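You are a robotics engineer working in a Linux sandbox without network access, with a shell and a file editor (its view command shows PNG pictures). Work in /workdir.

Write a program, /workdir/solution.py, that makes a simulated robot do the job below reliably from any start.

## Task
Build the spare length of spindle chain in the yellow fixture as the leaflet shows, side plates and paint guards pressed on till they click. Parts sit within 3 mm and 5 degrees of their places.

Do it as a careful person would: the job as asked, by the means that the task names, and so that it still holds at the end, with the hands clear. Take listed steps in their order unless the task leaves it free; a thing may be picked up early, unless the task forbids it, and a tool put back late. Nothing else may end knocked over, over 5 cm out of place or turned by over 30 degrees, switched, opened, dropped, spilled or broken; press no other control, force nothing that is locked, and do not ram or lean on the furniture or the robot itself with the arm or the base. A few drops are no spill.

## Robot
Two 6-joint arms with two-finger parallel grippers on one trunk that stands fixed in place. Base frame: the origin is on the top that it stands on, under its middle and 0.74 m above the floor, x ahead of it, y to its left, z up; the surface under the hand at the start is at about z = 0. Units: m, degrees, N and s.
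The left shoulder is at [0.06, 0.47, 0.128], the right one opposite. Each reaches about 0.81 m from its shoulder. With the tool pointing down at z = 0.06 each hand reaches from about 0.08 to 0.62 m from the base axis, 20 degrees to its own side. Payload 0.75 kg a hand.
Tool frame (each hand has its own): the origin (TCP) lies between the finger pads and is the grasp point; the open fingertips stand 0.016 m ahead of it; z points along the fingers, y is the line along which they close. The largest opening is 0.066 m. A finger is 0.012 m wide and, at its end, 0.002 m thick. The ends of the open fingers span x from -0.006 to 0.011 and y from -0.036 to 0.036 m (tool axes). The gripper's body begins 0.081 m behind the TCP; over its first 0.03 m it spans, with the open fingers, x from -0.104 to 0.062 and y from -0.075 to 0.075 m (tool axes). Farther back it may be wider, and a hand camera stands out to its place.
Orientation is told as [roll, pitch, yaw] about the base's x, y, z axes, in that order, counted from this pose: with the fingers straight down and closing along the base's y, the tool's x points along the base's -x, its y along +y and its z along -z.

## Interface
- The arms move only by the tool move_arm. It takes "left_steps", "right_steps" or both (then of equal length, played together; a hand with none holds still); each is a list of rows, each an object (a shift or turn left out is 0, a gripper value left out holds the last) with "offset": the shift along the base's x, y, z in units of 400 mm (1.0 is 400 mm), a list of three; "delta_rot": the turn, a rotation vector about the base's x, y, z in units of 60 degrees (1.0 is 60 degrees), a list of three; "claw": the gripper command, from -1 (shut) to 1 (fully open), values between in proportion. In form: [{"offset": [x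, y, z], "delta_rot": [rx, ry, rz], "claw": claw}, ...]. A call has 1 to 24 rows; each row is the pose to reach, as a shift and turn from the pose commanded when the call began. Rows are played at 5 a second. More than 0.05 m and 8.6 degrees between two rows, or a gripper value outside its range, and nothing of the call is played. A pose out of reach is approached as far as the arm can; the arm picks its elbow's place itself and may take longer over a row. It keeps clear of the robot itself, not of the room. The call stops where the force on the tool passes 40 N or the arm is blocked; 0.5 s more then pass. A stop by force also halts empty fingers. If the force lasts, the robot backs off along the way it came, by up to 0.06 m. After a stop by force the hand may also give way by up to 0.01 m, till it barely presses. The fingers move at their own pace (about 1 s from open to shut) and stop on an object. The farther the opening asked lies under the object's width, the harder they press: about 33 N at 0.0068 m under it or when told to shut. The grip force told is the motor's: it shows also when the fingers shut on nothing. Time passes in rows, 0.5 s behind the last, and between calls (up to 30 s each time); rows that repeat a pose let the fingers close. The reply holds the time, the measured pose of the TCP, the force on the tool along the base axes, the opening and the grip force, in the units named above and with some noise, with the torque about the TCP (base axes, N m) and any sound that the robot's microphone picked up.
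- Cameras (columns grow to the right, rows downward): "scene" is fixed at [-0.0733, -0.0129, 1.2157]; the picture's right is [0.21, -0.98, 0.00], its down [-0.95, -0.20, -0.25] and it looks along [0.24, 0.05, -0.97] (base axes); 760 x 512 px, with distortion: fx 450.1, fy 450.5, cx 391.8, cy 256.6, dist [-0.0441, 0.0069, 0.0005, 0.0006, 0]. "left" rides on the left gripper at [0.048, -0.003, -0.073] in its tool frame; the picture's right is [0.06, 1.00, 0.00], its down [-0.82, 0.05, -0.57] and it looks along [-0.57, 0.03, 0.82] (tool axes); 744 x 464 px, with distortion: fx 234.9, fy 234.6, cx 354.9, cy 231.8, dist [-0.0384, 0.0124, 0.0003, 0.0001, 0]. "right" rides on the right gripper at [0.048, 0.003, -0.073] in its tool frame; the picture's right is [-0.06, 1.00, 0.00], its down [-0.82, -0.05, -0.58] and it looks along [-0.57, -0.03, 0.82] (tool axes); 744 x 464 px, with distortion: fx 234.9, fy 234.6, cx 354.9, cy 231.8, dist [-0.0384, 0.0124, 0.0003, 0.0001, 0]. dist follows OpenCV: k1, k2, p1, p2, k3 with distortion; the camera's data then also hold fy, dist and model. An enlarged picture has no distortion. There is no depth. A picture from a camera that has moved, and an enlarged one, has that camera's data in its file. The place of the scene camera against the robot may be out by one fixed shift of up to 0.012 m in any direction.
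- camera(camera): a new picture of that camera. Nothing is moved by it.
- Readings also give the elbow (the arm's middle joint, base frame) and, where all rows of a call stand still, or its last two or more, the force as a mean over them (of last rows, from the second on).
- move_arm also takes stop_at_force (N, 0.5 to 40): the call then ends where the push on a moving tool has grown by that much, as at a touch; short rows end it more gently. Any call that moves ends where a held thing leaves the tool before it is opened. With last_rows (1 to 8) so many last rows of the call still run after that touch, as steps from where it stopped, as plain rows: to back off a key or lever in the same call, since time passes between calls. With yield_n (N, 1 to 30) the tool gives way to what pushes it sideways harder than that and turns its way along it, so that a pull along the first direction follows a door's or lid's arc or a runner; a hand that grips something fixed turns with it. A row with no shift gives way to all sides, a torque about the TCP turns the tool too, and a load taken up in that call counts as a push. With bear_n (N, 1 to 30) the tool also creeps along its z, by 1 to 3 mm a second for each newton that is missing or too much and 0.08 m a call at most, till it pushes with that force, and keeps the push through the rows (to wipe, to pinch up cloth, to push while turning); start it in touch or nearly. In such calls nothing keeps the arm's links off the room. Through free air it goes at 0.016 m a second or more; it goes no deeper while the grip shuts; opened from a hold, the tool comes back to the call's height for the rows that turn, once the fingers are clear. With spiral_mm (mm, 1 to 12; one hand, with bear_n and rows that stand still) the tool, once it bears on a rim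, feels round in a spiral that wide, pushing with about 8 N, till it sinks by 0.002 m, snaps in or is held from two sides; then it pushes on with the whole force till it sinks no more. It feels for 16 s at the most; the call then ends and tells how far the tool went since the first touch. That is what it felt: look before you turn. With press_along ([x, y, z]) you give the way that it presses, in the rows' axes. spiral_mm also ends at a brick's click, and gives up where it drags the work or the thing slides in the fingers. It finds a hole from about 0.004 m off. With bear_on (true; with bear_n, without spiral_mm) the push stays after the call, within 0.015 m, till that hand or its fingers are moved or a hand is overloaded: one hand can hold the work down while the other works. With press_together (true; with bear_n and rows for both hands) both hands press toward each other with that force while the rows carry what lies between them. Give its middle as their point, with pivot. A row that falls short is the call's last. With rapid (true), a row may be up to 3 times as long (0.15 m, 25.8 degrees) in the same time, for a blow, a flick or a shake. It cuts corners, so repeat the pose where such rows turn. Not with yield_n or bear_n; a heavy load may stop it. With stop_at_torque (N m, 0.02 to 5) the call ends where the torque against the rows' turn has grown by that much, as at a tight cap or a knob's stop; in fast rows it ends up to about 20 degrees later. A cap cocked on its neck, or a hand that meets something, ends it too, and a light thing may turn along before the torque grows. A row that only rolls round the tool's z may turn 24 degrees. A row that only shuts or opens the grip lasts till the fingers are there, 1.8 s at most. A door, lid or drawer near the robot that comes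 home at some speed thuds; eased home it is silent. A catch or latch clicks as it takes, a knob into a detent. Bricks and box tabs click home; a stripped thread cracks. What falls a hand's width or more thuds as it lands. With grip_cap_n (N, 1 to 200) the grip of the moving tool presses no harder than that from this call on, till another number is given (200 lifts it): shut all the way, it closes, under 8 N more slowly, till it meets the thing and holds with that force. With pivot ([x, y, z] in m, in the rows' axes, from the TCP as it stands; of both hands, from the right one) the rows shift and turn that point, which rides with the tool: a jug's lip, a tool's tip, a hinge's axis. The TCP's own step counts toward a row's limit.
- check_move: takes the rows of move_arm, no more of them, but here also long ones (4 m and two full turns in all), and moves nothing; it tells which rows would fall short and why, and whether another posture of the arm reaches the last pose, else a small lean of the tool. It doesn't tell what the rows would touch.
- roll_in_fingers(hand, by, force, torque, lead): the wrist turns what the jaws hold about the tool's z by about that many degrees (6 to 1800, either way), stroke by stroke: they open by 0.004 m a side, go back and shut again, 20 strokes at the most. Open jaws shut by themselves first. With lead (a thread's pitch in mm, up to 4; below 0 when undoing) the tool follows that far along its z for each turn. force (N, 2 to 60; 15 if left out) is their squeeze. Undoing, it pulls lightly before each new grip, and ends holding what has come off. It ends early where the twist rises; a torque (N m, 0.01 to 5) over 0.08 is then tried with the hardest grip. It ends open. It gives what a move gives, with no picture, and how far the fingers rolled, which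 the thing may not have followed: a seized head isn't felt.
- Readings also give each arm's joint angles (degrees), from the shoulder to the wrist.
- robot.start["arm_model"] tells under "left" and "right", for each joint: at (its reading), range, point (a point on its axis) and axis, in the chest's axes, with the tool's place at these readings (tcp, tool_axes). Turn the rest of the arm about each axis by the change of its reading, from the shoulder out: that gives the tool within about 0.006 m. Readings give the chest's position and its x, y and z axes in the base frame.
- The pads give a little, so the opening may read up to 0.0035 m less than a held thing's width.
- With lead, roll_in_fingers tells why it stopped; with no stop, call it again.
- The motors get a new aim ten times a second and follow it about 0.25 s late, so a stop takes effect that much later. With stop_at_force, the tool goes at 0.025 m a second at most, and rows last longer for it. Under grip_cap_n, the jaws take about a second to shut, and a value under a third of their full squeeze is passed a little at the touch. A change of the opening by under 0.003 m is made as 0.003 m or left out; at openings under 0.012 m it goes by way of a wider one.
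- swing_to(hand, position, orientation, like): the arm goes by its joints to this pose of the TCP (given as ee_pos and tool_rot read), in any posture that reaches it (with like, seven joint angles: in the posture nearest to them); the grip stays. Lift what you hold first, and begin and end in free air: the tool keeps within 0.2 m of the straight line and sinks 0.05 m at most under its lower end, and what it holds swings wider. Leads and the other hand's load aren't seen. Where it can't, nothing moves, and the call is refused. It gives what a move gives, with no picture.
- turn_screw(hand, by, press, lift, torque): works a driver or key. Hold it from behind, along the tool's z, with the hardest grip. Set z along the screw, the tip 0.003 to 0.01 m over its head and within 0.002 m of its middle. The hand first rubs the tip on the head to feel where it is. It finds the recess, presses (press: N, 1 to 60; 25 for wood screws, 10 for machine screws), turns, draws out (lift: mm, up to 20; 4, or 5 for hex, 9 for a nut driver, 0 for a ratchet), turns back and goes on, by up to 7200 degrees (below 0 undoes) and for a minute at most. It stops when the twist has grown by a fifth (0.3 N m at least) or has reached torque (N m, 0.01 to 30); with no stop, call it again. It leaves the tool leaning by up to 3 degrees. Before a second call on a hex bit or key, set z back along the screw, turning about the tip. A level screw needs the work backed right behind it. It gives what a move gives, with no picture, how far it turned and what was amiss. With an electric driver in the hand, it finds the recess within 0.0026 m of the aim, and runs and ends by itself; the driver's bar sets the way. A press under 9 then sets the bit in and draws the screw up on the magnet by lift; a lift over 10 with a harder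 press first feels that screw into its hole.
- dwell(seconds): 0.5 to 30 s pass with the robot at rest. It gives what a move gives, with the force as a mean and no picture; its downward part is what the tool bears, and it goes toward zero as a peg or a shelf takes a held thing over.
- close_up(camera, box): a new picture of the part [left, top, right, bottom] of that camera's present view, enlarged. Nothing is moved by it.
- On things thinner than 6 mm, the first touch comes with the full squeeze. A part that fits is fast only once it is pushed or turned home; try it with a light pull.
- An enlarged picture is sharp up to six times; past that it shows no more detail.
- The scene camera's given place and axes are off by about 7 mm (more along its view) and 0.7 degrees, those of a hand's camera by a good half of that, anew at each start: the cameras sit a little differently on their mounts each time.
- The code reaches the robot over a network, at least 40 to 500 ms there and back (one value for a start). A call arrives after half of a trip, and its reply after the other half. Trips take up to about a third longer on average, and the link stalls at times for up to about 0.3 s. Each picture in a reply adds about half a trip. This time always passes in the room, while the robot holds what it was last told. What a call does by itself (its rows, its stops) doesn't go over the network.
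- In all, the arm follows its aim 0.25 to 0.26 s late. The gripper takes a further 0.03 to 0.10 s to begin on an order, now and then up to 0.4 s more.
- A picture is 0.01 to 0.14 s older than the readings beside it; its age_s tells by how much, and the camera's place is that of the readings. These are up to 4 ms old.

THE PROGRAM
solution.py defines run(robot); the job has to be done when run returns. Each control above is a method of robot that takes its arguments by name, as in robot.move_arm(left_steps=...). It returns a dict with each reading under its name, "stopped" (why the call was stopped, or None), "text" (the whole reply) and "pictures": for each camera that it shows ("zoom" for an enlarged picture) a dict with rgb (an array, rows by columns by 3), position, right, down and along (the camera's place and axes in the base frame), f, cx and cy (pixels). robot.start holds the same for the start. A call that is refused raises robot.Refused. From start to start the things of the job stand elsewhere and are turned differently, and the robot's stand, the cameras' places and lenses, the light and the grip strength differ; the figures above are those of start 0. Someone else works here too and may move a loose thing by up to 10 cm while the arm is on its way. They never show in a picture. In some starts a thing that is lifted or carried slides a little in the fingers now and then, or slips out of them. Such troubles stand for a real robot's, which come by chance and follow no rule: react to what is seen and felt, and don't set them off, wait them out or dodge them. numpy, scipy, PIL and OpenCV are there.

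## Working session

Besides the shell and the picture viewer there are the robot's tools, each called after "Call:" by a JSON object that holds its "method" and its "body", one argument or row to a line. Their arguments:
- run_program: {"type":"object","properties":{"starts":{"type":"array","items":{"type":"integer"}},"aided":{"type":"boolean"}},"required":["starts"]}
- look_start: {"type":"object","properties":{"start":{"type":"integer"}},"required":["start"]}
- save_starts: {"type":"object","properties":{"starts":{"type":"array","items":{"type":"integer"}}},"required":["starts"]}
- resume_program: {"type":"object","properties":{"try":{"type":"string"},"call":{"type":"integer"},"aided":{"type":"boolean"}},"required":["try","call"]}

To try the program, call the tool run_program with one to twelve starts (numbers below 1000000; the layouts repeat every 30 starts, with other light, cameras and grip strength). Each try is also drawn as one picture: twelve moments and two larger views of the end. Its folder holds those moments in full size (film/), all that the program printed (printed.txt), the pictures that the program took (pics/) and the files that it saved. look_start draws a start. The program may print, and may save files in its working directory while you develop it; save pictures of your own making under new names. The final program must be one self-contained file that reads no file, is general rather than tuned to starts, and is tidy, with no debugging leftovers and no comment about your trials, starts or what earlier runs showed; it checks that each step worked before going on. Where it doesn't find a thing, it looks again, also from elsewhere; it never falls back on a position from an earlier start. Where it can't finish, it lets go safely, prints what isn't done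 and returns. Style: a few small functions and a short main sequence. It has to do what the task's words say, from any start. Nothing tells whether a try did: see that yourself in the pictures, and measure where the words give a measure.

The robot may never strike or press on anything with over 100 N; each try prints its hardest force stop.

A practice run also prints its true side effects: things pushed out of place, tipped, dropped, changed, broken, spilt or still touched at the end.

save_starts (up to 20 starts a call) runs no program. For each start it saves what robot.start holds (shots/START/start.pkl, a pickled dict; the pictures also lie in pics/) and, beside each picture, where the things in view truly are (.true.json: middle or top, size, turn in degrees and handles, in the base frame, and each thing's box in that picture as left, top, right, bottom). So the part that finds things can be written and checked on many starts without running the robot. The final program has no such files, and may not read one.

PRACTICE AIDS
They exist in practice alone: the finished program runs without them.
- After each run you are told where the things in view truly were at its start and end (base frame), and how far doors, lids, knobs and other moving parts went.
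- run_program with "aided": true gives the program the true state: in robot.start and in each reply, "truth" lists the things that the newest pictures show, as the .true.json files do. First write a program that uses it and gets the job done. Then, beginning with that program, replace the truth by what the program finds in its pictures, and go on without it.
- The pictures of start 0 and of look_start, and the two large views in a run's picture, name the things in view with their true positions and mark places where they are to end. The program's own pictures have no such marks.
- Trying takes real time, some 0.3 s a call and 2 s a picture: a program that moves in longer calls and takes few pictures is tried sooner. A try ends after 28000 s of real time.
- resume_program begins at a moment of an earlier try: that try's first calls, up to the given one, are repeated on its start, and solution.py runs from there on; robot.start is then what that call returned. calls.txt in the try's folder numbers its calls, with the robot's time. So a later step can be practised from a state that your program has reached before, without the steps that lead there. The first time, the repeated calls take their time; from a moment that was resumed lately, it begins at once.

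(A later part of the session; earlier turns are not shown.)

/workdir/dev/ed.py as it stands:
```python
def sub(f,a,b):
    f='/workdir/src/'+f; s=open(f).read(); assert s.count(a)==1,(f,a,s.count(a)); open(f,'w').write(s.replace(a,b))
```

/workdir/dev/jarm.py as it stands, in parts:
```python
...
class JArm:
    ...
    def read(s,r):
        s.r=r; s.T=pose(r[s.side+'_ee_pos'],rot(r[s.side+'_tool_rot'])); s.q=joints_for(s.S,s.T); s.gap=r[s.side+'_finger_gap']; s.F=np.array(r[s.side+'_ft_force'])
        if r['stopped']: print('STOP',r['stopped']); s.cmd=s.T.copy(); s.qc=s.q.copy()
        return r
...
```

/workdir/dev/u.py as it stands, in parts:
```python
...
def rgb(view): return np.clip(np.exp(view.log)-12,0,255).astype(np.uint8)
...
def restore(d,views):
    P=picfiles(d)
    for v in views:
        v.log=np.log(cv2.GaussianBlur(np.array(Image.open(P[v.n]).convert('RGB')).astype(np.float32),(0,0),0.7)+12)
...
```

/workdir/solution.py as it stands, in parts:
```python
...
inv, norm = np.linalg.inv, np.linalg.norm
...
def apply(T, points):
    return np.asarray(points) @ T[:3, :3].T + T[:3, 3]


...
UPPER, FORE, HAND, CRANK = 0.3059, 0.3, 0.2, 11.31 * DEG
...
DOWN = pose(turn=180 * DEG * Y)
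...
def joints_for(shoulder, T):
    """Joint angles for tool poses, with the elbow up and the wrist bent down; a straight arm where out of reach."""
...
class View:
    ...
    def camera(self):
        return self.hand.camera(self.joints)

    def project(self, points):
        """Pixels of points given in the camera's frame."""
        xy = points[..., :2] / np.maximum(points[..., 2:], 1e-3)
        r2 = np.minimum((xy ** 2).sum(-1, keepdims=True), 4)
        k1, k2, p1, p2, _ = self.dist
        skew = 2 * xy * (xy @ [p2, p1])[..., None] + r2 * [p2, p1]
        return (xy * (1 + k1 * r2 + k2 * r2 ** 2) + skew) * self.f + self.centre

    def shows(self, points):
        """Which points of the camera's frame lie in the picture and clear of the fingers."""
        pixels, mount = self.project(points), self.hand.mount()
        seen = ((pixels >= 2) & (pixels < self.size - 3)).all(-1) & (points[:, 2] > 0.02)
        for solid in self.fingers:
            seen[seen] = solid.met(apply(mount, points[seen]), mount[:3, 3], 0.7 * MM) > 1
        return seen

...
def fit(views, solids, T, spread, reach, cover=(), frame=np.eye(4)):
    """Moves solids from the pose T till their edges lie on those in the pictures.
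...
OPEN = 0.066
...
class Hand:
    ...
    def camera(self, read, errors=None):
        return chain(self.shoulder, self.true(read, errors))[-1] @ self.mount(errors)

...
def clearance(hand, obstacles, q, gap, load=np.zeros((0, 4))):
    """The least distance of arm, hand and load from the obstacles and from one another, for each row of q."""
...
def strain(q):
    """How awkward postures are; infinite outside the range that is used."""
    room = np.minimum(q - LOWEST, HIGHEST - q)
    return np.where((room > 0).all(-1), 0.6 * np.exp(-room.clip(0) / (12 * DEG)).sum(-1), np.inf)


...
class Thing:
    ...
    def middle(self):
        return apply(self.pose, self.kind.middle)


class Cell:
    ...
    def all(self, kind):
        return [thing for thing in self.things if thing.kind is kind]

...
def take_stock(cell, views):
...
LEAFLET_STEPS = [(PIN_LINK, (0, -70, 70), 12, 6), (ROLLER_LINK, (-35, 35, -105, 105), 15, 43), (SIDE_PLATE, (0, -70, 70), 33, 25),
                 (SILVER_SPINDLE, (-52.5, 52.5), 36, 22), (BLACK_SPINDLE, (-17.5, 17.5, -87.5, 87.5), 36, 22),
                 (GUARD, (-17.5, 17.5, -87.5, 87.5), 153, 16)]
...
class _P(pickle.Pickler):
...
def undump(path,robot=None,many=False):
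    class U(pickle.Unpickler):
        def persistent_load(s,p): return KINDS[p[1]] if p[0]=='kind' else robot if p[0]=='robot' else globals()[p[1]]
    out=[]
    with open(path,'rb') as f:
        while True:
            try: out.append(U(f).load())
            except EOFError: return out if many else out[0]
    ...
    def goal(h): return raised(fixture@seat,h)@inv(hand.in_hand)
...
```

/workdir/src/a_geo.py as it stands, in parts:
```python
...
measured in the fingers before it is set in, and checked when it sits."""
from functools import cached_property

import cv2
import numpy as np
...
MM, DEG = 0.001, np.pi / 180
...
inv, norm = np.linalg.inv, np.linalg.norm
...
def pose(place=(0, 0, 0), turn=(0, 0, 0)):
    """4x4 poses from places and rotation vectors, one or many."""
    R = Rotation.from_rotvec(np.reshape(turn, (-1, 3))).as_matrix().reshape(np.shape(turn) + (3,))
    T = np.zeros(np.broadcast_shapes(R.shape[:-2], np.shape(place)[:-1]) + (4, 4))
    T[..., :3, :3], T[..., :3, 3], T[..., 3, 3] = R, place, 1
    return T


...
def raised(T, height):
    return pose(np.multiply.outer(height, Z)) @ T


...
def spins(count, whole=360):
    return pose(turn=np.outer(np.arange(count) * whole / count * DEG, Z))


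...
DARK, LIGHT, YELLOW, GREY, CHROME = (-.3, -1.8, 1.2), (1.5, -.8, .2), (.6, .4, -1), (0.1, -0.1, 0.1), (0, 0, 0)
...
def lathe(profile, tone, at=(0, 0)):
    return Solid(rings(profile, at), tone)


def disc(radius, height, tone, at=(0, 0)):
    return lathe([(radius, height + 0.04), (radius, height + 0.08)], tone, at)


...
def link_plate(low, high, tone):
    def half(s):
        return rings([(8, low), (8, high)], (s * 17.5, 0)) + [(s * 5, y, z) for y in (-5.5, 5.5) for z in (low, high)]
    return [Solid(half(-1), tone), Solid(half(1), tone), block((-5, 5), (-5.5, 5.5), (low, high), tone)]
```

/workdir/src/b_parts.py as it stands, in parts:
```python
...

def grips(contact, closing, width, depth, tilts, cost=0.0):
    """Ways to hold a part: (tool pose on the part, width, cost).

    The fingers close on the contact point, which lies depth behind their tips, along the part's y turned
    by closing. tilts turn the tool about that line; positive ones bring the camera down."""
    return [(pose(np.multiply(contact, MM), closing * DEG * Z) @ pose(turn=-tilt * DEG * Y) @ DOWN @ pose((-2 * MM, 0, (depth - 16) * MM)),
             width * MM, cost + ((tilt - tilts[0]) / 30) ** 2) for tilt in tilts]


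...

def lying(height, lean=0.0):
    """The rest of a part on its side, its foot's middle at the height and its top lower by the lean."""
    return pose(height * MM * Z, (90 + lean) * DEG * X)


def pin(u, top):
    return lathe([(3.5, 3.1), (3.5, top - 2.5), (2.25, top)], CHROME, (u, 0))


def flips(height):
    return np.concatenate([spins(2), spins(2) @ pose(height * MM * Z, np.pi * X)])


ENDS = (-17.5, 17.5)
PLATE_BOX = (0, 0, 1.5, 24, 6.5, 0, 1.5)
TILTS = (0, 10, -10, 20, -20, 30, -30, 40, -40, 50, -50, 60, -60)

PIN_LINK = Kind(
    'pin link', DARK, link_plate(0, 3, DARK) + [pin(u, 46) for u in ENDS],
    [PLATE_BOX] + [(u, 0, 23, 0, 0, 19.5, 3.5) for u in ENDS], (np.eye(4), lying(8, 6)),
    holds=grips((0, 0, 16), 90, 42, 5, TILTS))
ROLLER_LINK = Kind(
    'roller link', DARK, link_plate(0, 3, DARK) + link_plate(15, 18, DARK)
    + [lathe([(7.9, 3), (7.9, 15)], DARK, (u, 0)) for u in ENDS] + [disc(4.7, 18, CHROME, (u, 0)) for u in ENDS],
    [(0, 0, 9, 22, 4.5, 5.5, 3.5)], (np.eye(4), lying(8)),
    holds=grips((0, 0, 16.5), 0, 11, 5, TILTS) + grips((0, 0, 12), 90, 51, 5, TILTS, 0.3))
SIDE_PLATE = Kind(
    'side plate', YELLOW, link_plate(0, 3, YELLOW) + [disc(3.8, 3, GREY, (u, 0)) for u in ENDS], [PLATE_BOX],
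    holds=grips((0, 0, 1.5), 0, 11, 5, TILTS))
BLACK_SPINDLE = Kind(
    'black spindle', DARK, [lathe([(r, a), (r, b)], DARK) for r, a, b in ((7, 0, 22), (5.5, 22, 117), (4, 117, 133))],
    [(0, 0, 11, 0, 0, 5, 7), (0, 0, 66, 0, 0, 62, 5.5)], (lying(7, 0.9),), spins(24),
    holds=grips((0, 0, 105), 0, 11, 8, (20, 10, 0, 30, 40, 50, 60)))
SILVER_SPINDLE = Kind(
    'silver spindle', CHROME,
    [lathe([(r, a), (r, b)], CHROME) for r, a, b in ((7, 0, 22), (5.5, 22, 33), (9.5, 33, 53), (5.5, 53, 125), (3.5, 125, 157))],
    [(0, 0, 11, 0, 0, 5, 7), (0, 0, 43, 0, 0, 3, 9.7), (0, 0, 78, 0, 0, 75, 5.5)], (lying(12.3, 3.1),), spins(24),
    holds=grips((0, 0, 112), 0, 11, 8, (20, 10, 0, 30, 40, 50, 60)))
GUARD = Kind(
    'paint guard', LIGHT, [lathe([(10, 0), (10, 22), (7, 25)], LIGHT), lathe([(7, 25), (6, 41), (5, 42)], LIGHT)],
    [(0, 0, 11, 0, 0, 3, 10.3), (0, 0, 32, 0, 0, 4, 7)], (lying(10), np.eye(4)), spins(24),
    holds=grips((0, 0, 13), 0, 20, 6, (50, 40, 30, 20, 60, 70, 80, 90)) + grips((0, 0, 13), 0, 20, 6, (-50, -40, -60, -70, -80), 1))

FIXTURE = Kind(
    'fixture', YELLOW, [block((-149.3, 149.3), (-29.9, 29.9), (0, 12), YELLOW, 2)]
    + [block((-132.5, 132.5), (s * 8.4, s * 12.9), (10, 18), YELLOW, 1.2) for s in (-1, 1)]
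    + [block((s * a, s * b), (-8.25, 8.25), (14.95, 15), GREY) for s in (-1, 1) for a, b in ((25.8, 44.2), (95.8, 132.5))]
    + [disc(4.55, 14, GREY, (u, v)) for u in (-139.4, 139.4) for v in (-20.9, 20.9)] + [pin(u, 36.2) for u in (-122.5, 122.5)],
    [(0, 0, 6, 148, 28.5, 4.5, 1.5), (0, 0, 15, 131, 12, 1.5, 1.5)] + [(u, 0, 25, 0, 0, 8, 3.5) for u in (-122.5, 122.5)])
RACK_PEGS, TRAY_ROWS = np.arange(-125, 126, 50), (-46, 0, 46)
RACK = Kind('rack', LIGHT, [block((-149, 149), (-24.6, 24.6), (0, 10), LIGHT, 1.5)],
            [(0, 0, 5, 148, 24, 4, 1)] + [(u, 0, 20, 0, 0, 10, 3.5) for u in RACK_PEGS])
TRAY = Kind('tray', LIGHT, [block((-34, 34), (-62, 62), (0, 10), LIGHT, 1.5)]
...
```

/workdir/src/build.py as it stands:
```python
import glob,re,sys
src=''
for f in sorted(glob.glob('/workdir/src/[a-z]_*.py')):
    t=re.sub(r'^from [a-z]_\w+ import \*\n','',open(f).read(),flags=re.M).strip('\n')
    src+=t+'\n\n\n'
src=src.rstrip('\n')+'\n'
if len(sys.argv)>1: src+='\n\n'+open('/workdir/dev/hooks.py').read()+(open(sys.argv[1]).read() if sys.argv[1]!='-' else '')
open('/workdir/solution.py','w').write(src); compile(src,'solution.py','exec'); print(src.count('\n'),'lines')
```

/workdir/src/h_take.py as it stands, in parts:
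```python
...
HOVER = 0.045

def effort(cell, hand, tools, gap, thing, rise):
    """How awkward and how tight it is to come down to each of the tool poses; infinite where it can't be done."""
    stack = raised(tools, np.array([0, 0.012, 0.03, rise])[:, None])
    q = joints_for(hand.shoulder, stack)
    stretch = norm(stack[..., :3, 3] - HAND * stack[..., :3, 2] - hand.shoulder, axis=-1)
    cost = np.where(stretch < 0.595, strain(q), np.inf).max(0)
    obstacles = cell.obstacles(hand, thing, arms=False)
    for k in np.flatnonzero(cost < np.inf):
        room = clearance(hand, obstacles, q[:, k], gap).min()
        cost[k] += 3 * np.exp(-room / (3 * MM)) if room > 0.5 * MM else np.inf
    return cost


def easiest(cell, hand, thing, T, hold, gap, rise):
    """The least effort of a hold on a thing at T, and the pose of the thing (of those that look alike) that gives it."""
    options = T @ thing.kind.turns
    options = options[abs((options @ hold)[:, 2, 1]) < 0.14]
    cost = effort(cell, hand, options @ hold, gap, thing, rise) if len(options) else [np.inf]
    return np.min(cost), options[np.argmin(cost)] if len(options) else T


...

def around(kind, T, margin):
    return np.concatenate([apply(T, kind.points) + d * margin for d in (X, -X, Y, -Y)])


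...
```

View /workdir/pics/m.png

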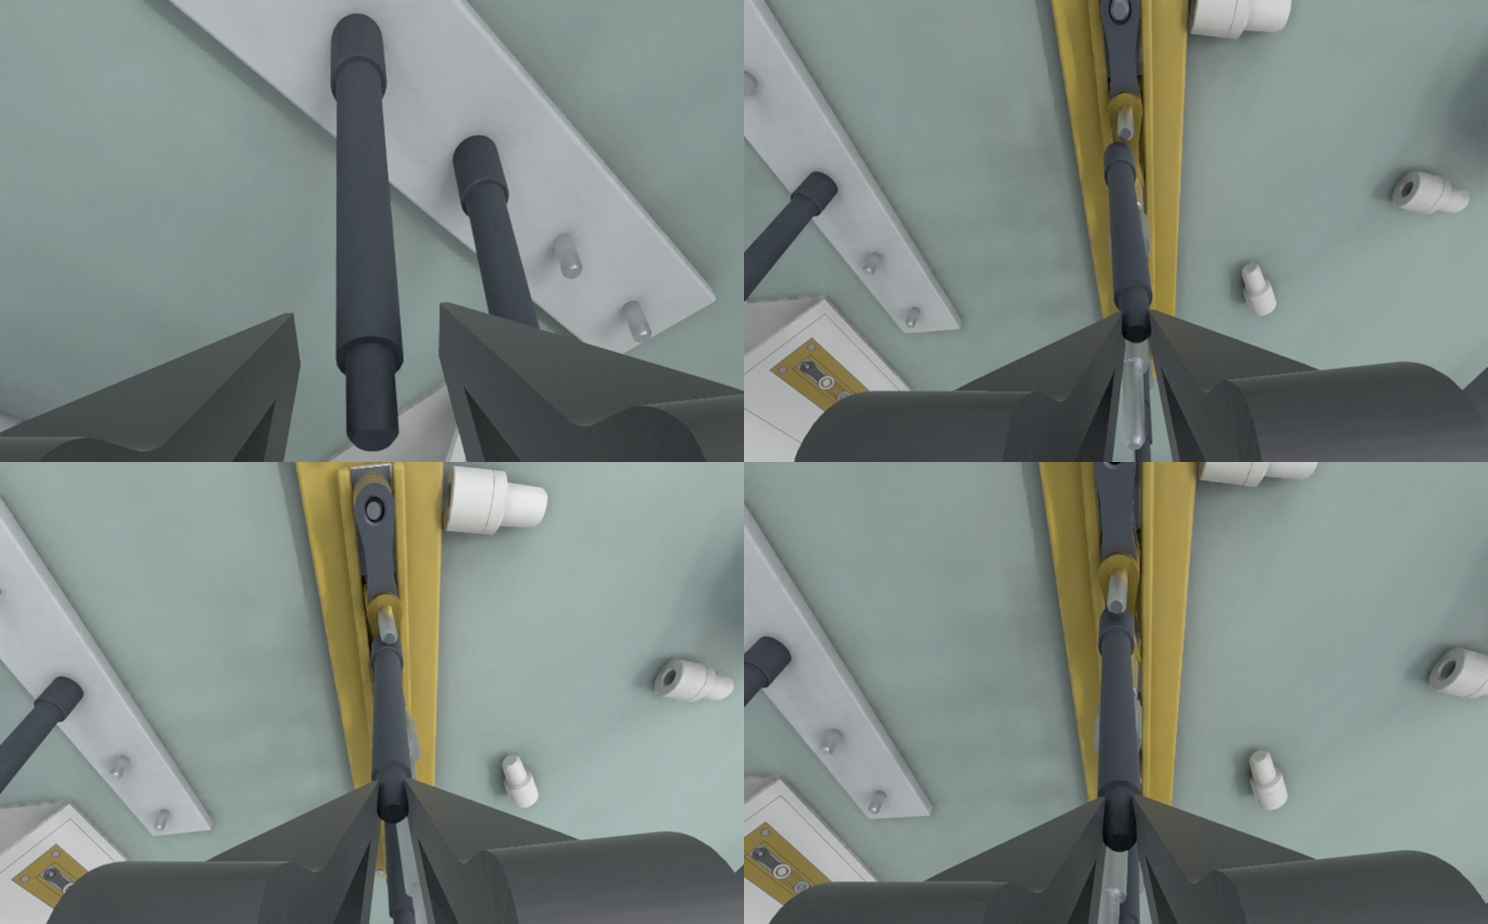

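```bash
cd /workdir
cat dev/t23.py; cat > dev/t32.py <<'E'
import sys; sys.path[:0]=['/workdir','/workdir/dev']
from u import *
import solution as M
from solution import *
d='/workdir/runs/'+sys.argv[1]; cell,views=undump(d+'/survey.pkl'); restore(d,views)
t=time.time(); top=take_stock(cell,views); print(time.time()-t)
for k,T,q in sorted(cell.found,key=lambda m:(m[0].name,-m[2])):
    if q>.3: print(k.name,np.round(apply(T,k.middle)*1000),'%.2f'%q)
im=cv2.resize((top[::-1,::-1]*255).astype(np.uint8),None,fx=1.6,fy=1.6)
p=np.array(eval(sys.argv[2])); crops=[]
for v in views:
    c=apply(inv(v.camera()),p[None]); px=v.project(c)[0].astype(int)
    if v.shows(c)[0]: crops.append(cv2.resize(cv2.getRectSubPix(rgb(v),(70,70),tuple(map(float,px))),(208,208)))
W=np.zeros((624,784+624,3),np.uint8); W[:im.shape[0],:im.shape[1]]=im
for k,c in enumerate(crops[:9]): W[k//3*208:k//3*208+208,784+k%3*208:784+k%3*208+208]=c
Image.fromarray(W).save('pics/m.png')
E
rm -f pics/m.png; python3 dev/t32.py 016_start1 "(.17,.048,.01)"
```

```text
import sys; sys.path[:0]=['/workdir','/workdir/dev']
from u import *
import solution as M
from solution import *
ims=[]
for n in map(int,sys.argv[1:]):
    d=f'/workdir/runs/009_start{n}'; cell,views=undump(d+'/survey.pkl'); restore(d,views); t=time.process_time()
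    register(cell,views); t1=time.process_time()
    print(n,'sightings',len(cell.sightings),'fix',twist(cell.fixture.pose)[[0,1,5]]*[1000,1000,57.3],'t %.1f'%(t1-t),end=' ')
    top=take_stock(cell,views); print('stands',['%.2f'%x.quality for k in (RACK,TRAY,LEAFLET) for x in cell.all(k)],'border %.3f'%cell.border,'t %.1f'%(time.process_time()-t1))
    tr=truth(n)
    for kind in (PIN_LINK,ROLLER_LINK,GUARD):
        c=np.array([t['centre'] for t in tr if t['name']==kind.name]).reshape(-1,3)
        print('   ',kind.name[:6],' '.join('%s/%s'%('%.2f'%x.quality if hasattr(x,'quality') else '', '%.0f'%(norm(c-x.middle(),axis=1).min()*1000) if len(c) and kind is not GUARD else '') for x in cell.all(kind)),end=';')
    rest=[('%.2f'%q+k.name[:2]) for k,T,q in cell.found if all(norm(apply(T,k.middle)[:2]-x.middle()[:2])>.025 for x in cell.things if x.kind in LOOSE)]
    print(' next',sorted(rest)[::-1][:2])
    im=np.clip(top@[[0,0,200],[255,255,255],[255,200,0]]+(1-top.sum(2,keepdims=True))*[0,90,0],0,255).astype(np.uint8)
    for x in cell.things:
        for s in x.kind.solids[:3]:
            p=(apply(x.pose,s.points)[:,:2]-TABLE[0,0,:2])/CELL
            cv2.polylines(im,[cv2.convexHull(np.round(p[:,::-1]).astype(np.int32))],True,(255,0,255) if x.kind is PIN_LINK else (255,0,0))
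    ims.append(im[::-1,::-1]); dump((cell,views),f'/workdir/dev/sv{n}.pkl')
grid(ims,4)
10.900791883468628
paint guard [156. -24.  10.] 0.79
paint guard [114. 253.  10.] 0.79
paint guard [319.  74.  10.] 0.77
paint guard [414. 254.  11.] 0.69
paint guard [323.  57.  10.] 0.43
paint guard [404. 268.  10.] 0.42
paint guard [176. -28.  10.] 0.40
pin link [240. 358.  23.] 0.74
pin link [324. 364.  23.] 0.69
pin link [342. 437.  23.] 0.58
pin link [387. 376.  23.] 0.58
pin link [351. 281.  23.] 0.54
pin link [147. 151.  23.] 0.50
pin link [393. 386.  23.] 0.40
pin link [343. 450.  23.] 0.36
roller link [147. 151.   9.] 0.74
roller link [341. 435.   9.] 0.69
roller link [386. 374.   9.] 0.68
roller link [352. 280.   9.] 0.67
roller link [341. 431.   9.] 0.56
roller link [240. 358.   9.] 0.51
roller link [324. 364.   9.] 0.44
roller link [176.  53.   9.] 0.43
roller link [342. 448.   9.] 0.35
```

View /workdir/pics/m.png

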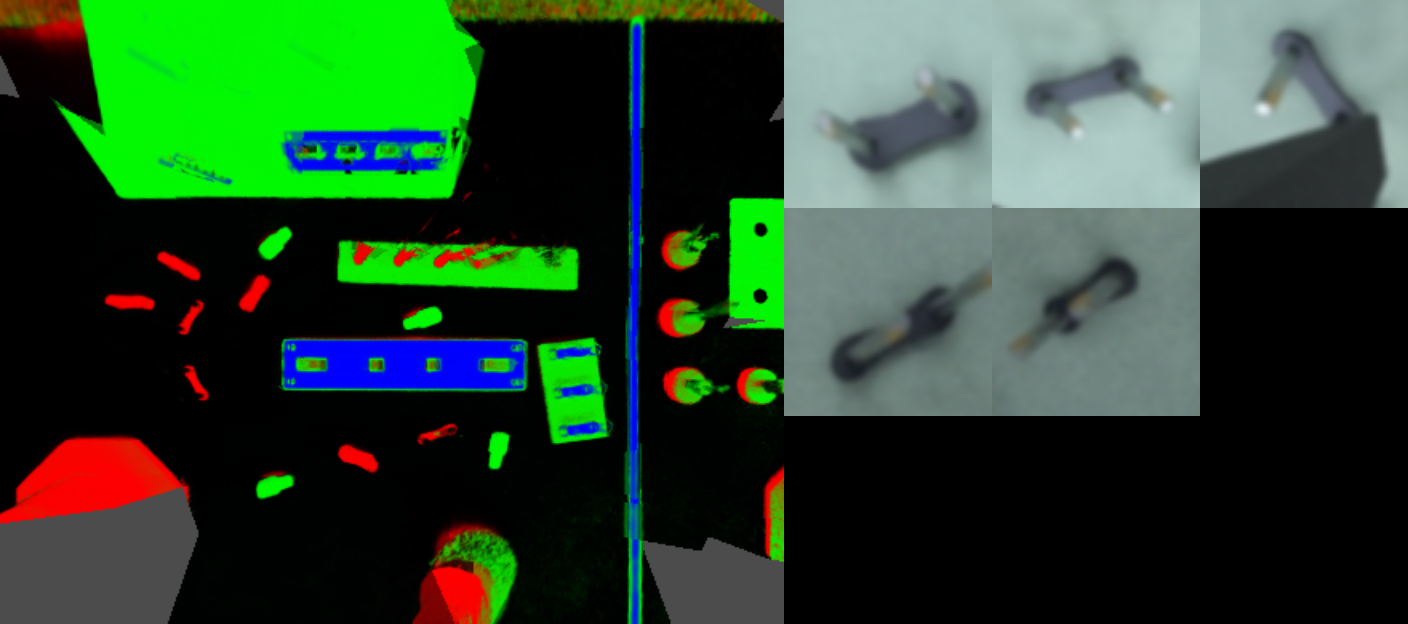

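```bash
cd /workdir && cat > /tmp/p.py <<'E'
import sys; sys.path.insert(0,'/workdir/dev')
from ed import sub
s=open('/workdir/src/b_parts.py').read()
a=s.index("def grips("); b=s.index("def lying(")
s=s[:a]+'''class Hold:
    """A way to hold a part.

    The fingers close on the contact point, which lies depth behind their tips, along the part's y turned
    by closing. tilt turns the tool about that line; a positive one brings the camera down."""

    def __init__(self, contact, closing, width, depth, tilt, cost):
        self.contact, self.width, self.cost = np.multiply(contact, MM), width * MM, cost
        self.tool = pose(self.contact, np.multiply(closing, DEG)) @ pose(turn=-tilt * DEG * Y) @ DOWN @ pose((-2 * MM, 0, (depth - 16) * MM))


def grips(contact, closing, width, depth, tilts, cost=0.0):
    """Holds with these tilts, of which the first is liked best."""
    return [Hold(contact, closing, width, depth, tilt, cost + ((tilt - tilts[0]) / 30) ** 2) for tilt in tilts]


class Kind:
    """A sort of thing.

    boxes stand for it in collision checks: middle, half sizes and rounding in mm. rests are the poses in
    which it can lie on the table, and turns the moves that leave it looking the same. holds serve to set
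    it in, spare holds only to move it, and presses are poses of the shut fingers that click it home."""

    def __init__(self, name, tone, solids, boxes, rests=(np.eye(4),), turns=spins(2), holds=(), spare=(), presses=()):
        self.name, self.tone, self.solids, self.boxes = name, tone, solids, np.array(boxes) * MM
        self.rests, self.turns, self.holds, self.spare, self.presses = rests, turns, list(holds), list(spare), presses
        self.shades = {DARK: (1, 0, 0), YELLOW: (0, 0, 1)}.get(tone, (0, 1, name in ('tray', 'leaflet')))
        self.points = np.concatenate([solid.points for solid in solids])
        self.middle = (self.points.min(0) + self.points.max(0)) / 2


'''+s[b:]
a=s.index("PIN_LINK = Kind("); b=s.index("FIXTURE = Kind(")
s=s[:a]+'''PIN_LINK = Kind(
    'pin link', DARK, link_plate(0, 3, DARK) + [pin(u, 46) for u in ENDS],
    [PLATE_BOX] + [(u, 0, 23, 0, 0, 19.5, 3.5) for u in ENDS], (np.eye(4), lying(8, 6)),
    holds=grips((0, 0, 16), 90 * Z, 42, 5, TILTS),
    spare=[hold for a in (0, 45, -45) for hold in grips((17.5, 0, 30), a * Z, 7, 6, TILTS, 1)])
ROLLER_LINK = Kind(
    'roller link', DARK, link_plate(0, 3, DARK) + link_plate(15, 18, DARK)
    + [lathe([(7.9, 3), (7.9, 15)], DARK, (u, 0)) for u in ENDS] + [disc(4.7, 18, CHROME, (u, 0)) for u in ENDS],
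    [(0, 0, 9, 22, 4.5, 5.5, 3.5)], (np.eye(4), lying(8)),
    holds=grips((0, 0, 16.5), 0 * Z, 11, 8, TILTS[:5]) + grips((0, 0, 12), 90 * Z, 51, 6, TILTS, 0.3),
    spare=[hold for a in (0, 22, -22) for hold in grips((17.5, 0, 12), a * Z, 16, 6, TILTS, 1)])
SIDE_PLATE = Kind(
    'side plate', YELLOW, link_plate(0, 3, YELLOW) + [disc(3.8, 3, GREY, (u, 0)) for u in ENDS], [PLATE_BOX],
    holds=grips((0, 0, 1.5), 0 * Z, 11, 7, TILTS[:9]) + grips((0, 0, 1.5), 90 * Z, 51, 4, TILTS[:9], 1.5),
    presses=[hold for a in (0, 45, 90, 135) for hold in grips((0, 0, 3), a * Z, 0, 0, TILTS[:5])])
BLACK_SPINDLE = Kind(
    'black spindle', DARK, [lathe([(r, a), (r, b)], DARK) for r, a, b in ((7, 0, 22), (5.5, 22, 117), (4, 117, 133))],
    [(0, 0, 11, 0, 0, 5, 7), (0, 0, 66, 0, 0, 62, 5.5)], (lying(7, 0.9), np.eye(4)), spins(24),
    holds=grips((0, 0, 92), 0 * Z, 11, 8, SPINDLE_TILTS) + grips((0, 0, 107), 0 * Z, 11, 8, SPINDLE_TILTS, 0.7),
    spare=grips((0, 0, 60), 0 * Z, 11, 4, (90, 70, -90, -70), 1))
SILVER_SPINDLE = Kind(
    'silver spindle', CHROME,
    [lathe([(r, a), (r, b)], CHROME) for r, a, b in ((7, 0, 22), (5.5, 22, 33), (9.5, 33, 53), (5.5, 53, 125), (3.5, 125, 157))],
    [(0, 0, 11, 0, 0, 5, 7), (0, 0, 43, 0, 0, 3, 9.7), (0, 0, 78, 0, 0, 75, 5.5)], (lying(12.3, 3.1), np.eye(4)), spins(24),
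    holds=grips((0, 0, 100), 0 * Z, 11, 8, SPINDLE_TILTS) + grips((0, 0, 115), 0 * Z, 11, 8, SPINDLE_TILTS, 0.7),
    spare=grips((0, 0, 66), 0 * Z, 11, 6, (90, 70, -90, -70), 1))
GUARD = Kind(
    'paint guard', LIGHT, [lathe([(10, 0), (10, 22), (7, 25)], LIGHT), lathe([(7, 25), (6, 41), (5, 42)], LIGHT)],
    [(0, 0, 11, 0, 0, 3, 10.3), (0, 0, 32, 0, 0, 4, 7)], (lying(10), np.eye(4)), spins(24),
    holds=grips((0, 0, 14), 0 * Z, 20, 7, (50, 45, 55, 40, 60, 30, 70)) + grips((0, 0, 14), 0 * Z, 20, 7, (-45, -40, -50, -35), 1),
    spare=grips((0, 0, 13), 0 * Z, 20, 6, tuple(90 + tilt for tilt in TILTS))
    + [hold for s in (90, -90) for hold in grips((0, 0, 21), s * X, 42, 5, TILTS[:1], 1)],
    presses=grips((0, 0, 42), 0 * Z, 0, 0, TILTS[:3]))

'''+s[b:]
s=s.replace("50, -50, 60, -60)\n","50, -50, 60, -60)\nSPINDLE_TILTS = (20, 10, 0, 30, 40, 50, 60, -20, -40)\n")
s=s.replace("def flips(height):\n    return np.concatenate([spins(2), spins(2) @ pose(height * MM * Z, np.pi * X)])\n\n\n","")
s=s.replace("spare=grips((0, 0, 13), 0 * Z, 20, 6, tuple(90 + tilt for tilt in TILTS))","spare=grips((0, 0, 13), 0 * Z, 20, 6, [90 + tilt for tilt in TILTS]) + grips((0, 0, 13), 0 * Z, 20, 6, [tilt - 90 for tilt in TILTS])")
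open('/workdir/src/b_parts.py','w').write(s)
s=open('/workdir/src/h_take.py').read()
a=s.index("def effort("); b=s.index("def around(")
s=s[:a]+'''def efforts(cell, hand, thing, poses, tool, gap, rise=HOVER):
    """How awkward and how tight it is to bring the tool down on a thing at each of the poses; infinite where it can't be done.

    Also returns, for each pose, the one that looks alike and is the easiest."""
    options = np.array(poses)[:, None] @ thing.kind.turns
    tools = options @ tool
    level = (abs(tools[..., 2, 1]) < 0.135) & (tools[..., 2, 2] < 0)
    costs, least, best = np.full(level.shape, np.inf), np.full(len(poses), np.inf), options[:, 0].copy()
    stack = raised(tools[level], np.array([0, 0.012, 0.03, rise])[:, None])
    stretch = norm(stack[..., :3, 3] - HAND * stack[..., :3, 2] - hand.shoulder, axis=-1)
    if (stretch < 0.595).any():
        costs[level] = np.where(stretch < 0.595, strain(joints_for(hand.shoulder, stack)), np.inf).max(0)
        obstacles = cell.obstacles(hand, thing, arms=False)
        for i, k in zip(*np.unravel_index(costs.argsort(None), costs.shape)):
            if costs[i, k] + 0.1 < least[i]:
                q = joints_for(hand.shoulder, raised(tools[i, k], np.array([0, 0.012, 0.03, rise])))
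                room = clearance(hand, obstacles, q, gap).min()
                cost = costs[i, k] + 3 * np.exp(-room / (3 * MM)) if room > 0.5 * MM else np.inf
                if cost < least[i]:
                    least[i], best[i] = cost, options[i, k]
    return least, best


def opening(hold):
    return min(hold.width + 14 * MM, OPEN)


class Plan:
    """Which hand takes a thing with which hold, and the poses of the thing at the start and at the goal."""

    def __init__(self, cost=np.inf, thing=None, hand=None, hold=None, start=None, goal=None):
        self.cost, self.thing, self.hand, self.hold, self.start, self.goal = cost, thing, hand, hold, start, goal


def best_plan(cell, things, goals, holds, onward=0.0):
    """The easiest way to bring one of the things to one of the goals; onward adds a cost for each goal."""
    best = Plan()
    for hold in sorted(holds, key=lambda hold: hold.cost):
        for hand, thing in product(cell.hands, things):
            if hold.cost + np.min(onward) < best.cost:
                (taking,), (start,) = efforts(cell, hand, thing, [thing.pose], hold.tool, opening(hold))
                if hold.cost + taking + np.min(onward) < best.cost:
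                    setting, ends = efforts(cell, hand, thing, goals, hold.tool, hold.width + 8 * MM, 0.06)
                    costs = hold.cost + taking + setting + onward
                    if costs.min() < best.cost:
                        best = Plan(costs.min(), thing, hand, hold, start, ends[costs.argmin()])
    return best


'''+s[b:]
open('/workdir/src/h_take.py','w').write(s)
sub('a_geo.py',"from functools import cached_property\n","from functools import cached_property\nfrom itertools import product\n")
E
python3 /tmp/p.py; sed -i 's/(0, 0, 21), s \* X, 42, 5, TILTS\[:1\], 1)/(0, 0, 21), s * X, 42, 5, TILTS[:1], 1)/' src/b_parts.py; python3 src/build.py -; cat > dev/t33.py <<'E'
import sys; sys.path[:0]=['/workdir','/workdir/dev']
from u import *
import solution as M
from solution import *
for n in (0,1,2,6,7,9,10,12,13,15,16,18):
    cell,_=undump(f'/workdir/dev/sv{n}.pkl'); out=[]; t=time.time()
    for kind,us,z,entry in LEAFLET_STEPS:
        for th in cell.all(kind):
            c=[min([h.cost+efforts(cell,hand,th,[th.pose],h.tool,opening(h))[0][0] for h in H for hand in cell.hands],default=np.inf) for H in (kind.holds,kind.spare)]
            if c[0]>3.5: out.append('%s(%.0f,%.0f) %.1f/%.1f'%(kind.name[:3],*th.middle()[:2]*1000,*c))
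        for th,u in zip(cell.all(kind),us): th.pose=cell.fixture.pose@pose((u*MM,0,z*MM)) if kind is not GUARD else th.pose
    print(n,'%.0fs'%(time.time()-t),'; '.join(out))
E
python3 dev/t33.py
```

```text
1091 lines
0 1s rol(535,-31) inf/2.9; pai(178,74) inf/0.7; pai(533,-131) inf/1.1; pai(387,-200) inf/1.9
1 1s pai(154,-27) inf/0.7; pai(409,252) inf/0.7; pai(316,73) inf/1.9
2 1s pai(325,-49) inf/1.8; pai(208,-117) inf/2.5
6 1s pai(546,-44) inf/2.1; pai(534,63) inf/2.4
7 1s 
9 1s pai(161,132) inf/0.8; pai(63,66) inf/1.1
10 1s pai(184,136) inf/1.0; pai(303,-149) inf/1.5
12 1s pai(545,-130) inf/1.8; pai(208,-60) inf/inf; pai(109,-4) inf/2.0; pai(311,-294) inf/1.1
13 1s pai(149,9) inf/0.8
15 1s pai(108,-63) inf/0.6
16 1s pai(33,198) inf/0.9; pai(496,-261) inf/1.1
18 1s pai(364,1) inf/0.7
```

```bash
cd /workdir && wc -l src/*.py dev/*.py
```

```text
   117 src/a_geo.py
    41 src/b_kin.py
   106 src/b_parts.py
     8 src/build.py
   206 src/c_see.py
   143 src/d_hand.py
   105 src/e_plan.py
    87 src/f_cell.py
   100 src/g_find.py
    81 src/h_take.py
    25 src/i_set.py
    33 dev/ba.py
    28 dev/ba2.py
    53 dev/base.py
    21 dev/e1.py
     2 dev/ed.py
    69 dev/hooks.py
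    39 dev/jarm.py
    31 dev/kin.py
    95 dev/mock.py
    13 dev/mont.py
    16 dev/t1.py
    30 dev/t10.py
    16 dev/t11.py
    30 dev/t12.py
    41 dev/t13.py
    12 dev/t14.py
    18 dev/t15.py
     5 dev/t16.py
    46 dev/t17.py
    18 dev/t18.py
    14 dev/t19.py
    17 dev/t2.py
     9 dev/t20.py
    21 dev/t21.py
    19 dev/t22.py
    23 dev/t23.py
    14 dev/t24.py
    31 dev/t25.py
    15 dev/t26.py
     7 dev/t27.py
     9 dev/t28.py
    10 dev/t29.py
    15 dev/t3.py
    14 dev/t30.py
    30 dev/t31.py
    16 dev/t32.py
    12 dev/t33.py
    10 dev/t4.py
    18 dev/t5.py
    21 dev/t6.py
    16 dev/t7.py
    40 dev/t8.py
    33 dev/t9.py
    42 dev/tools.py
    56 dev/u.py
   203 dev/vis.py
    10 dev/x1.py
    39 dev/x2.py
    24 dev/x3.py
    32 dev/x4.py
    15 dev/x5.py
    74 dev/x6.py
  2544 total
```

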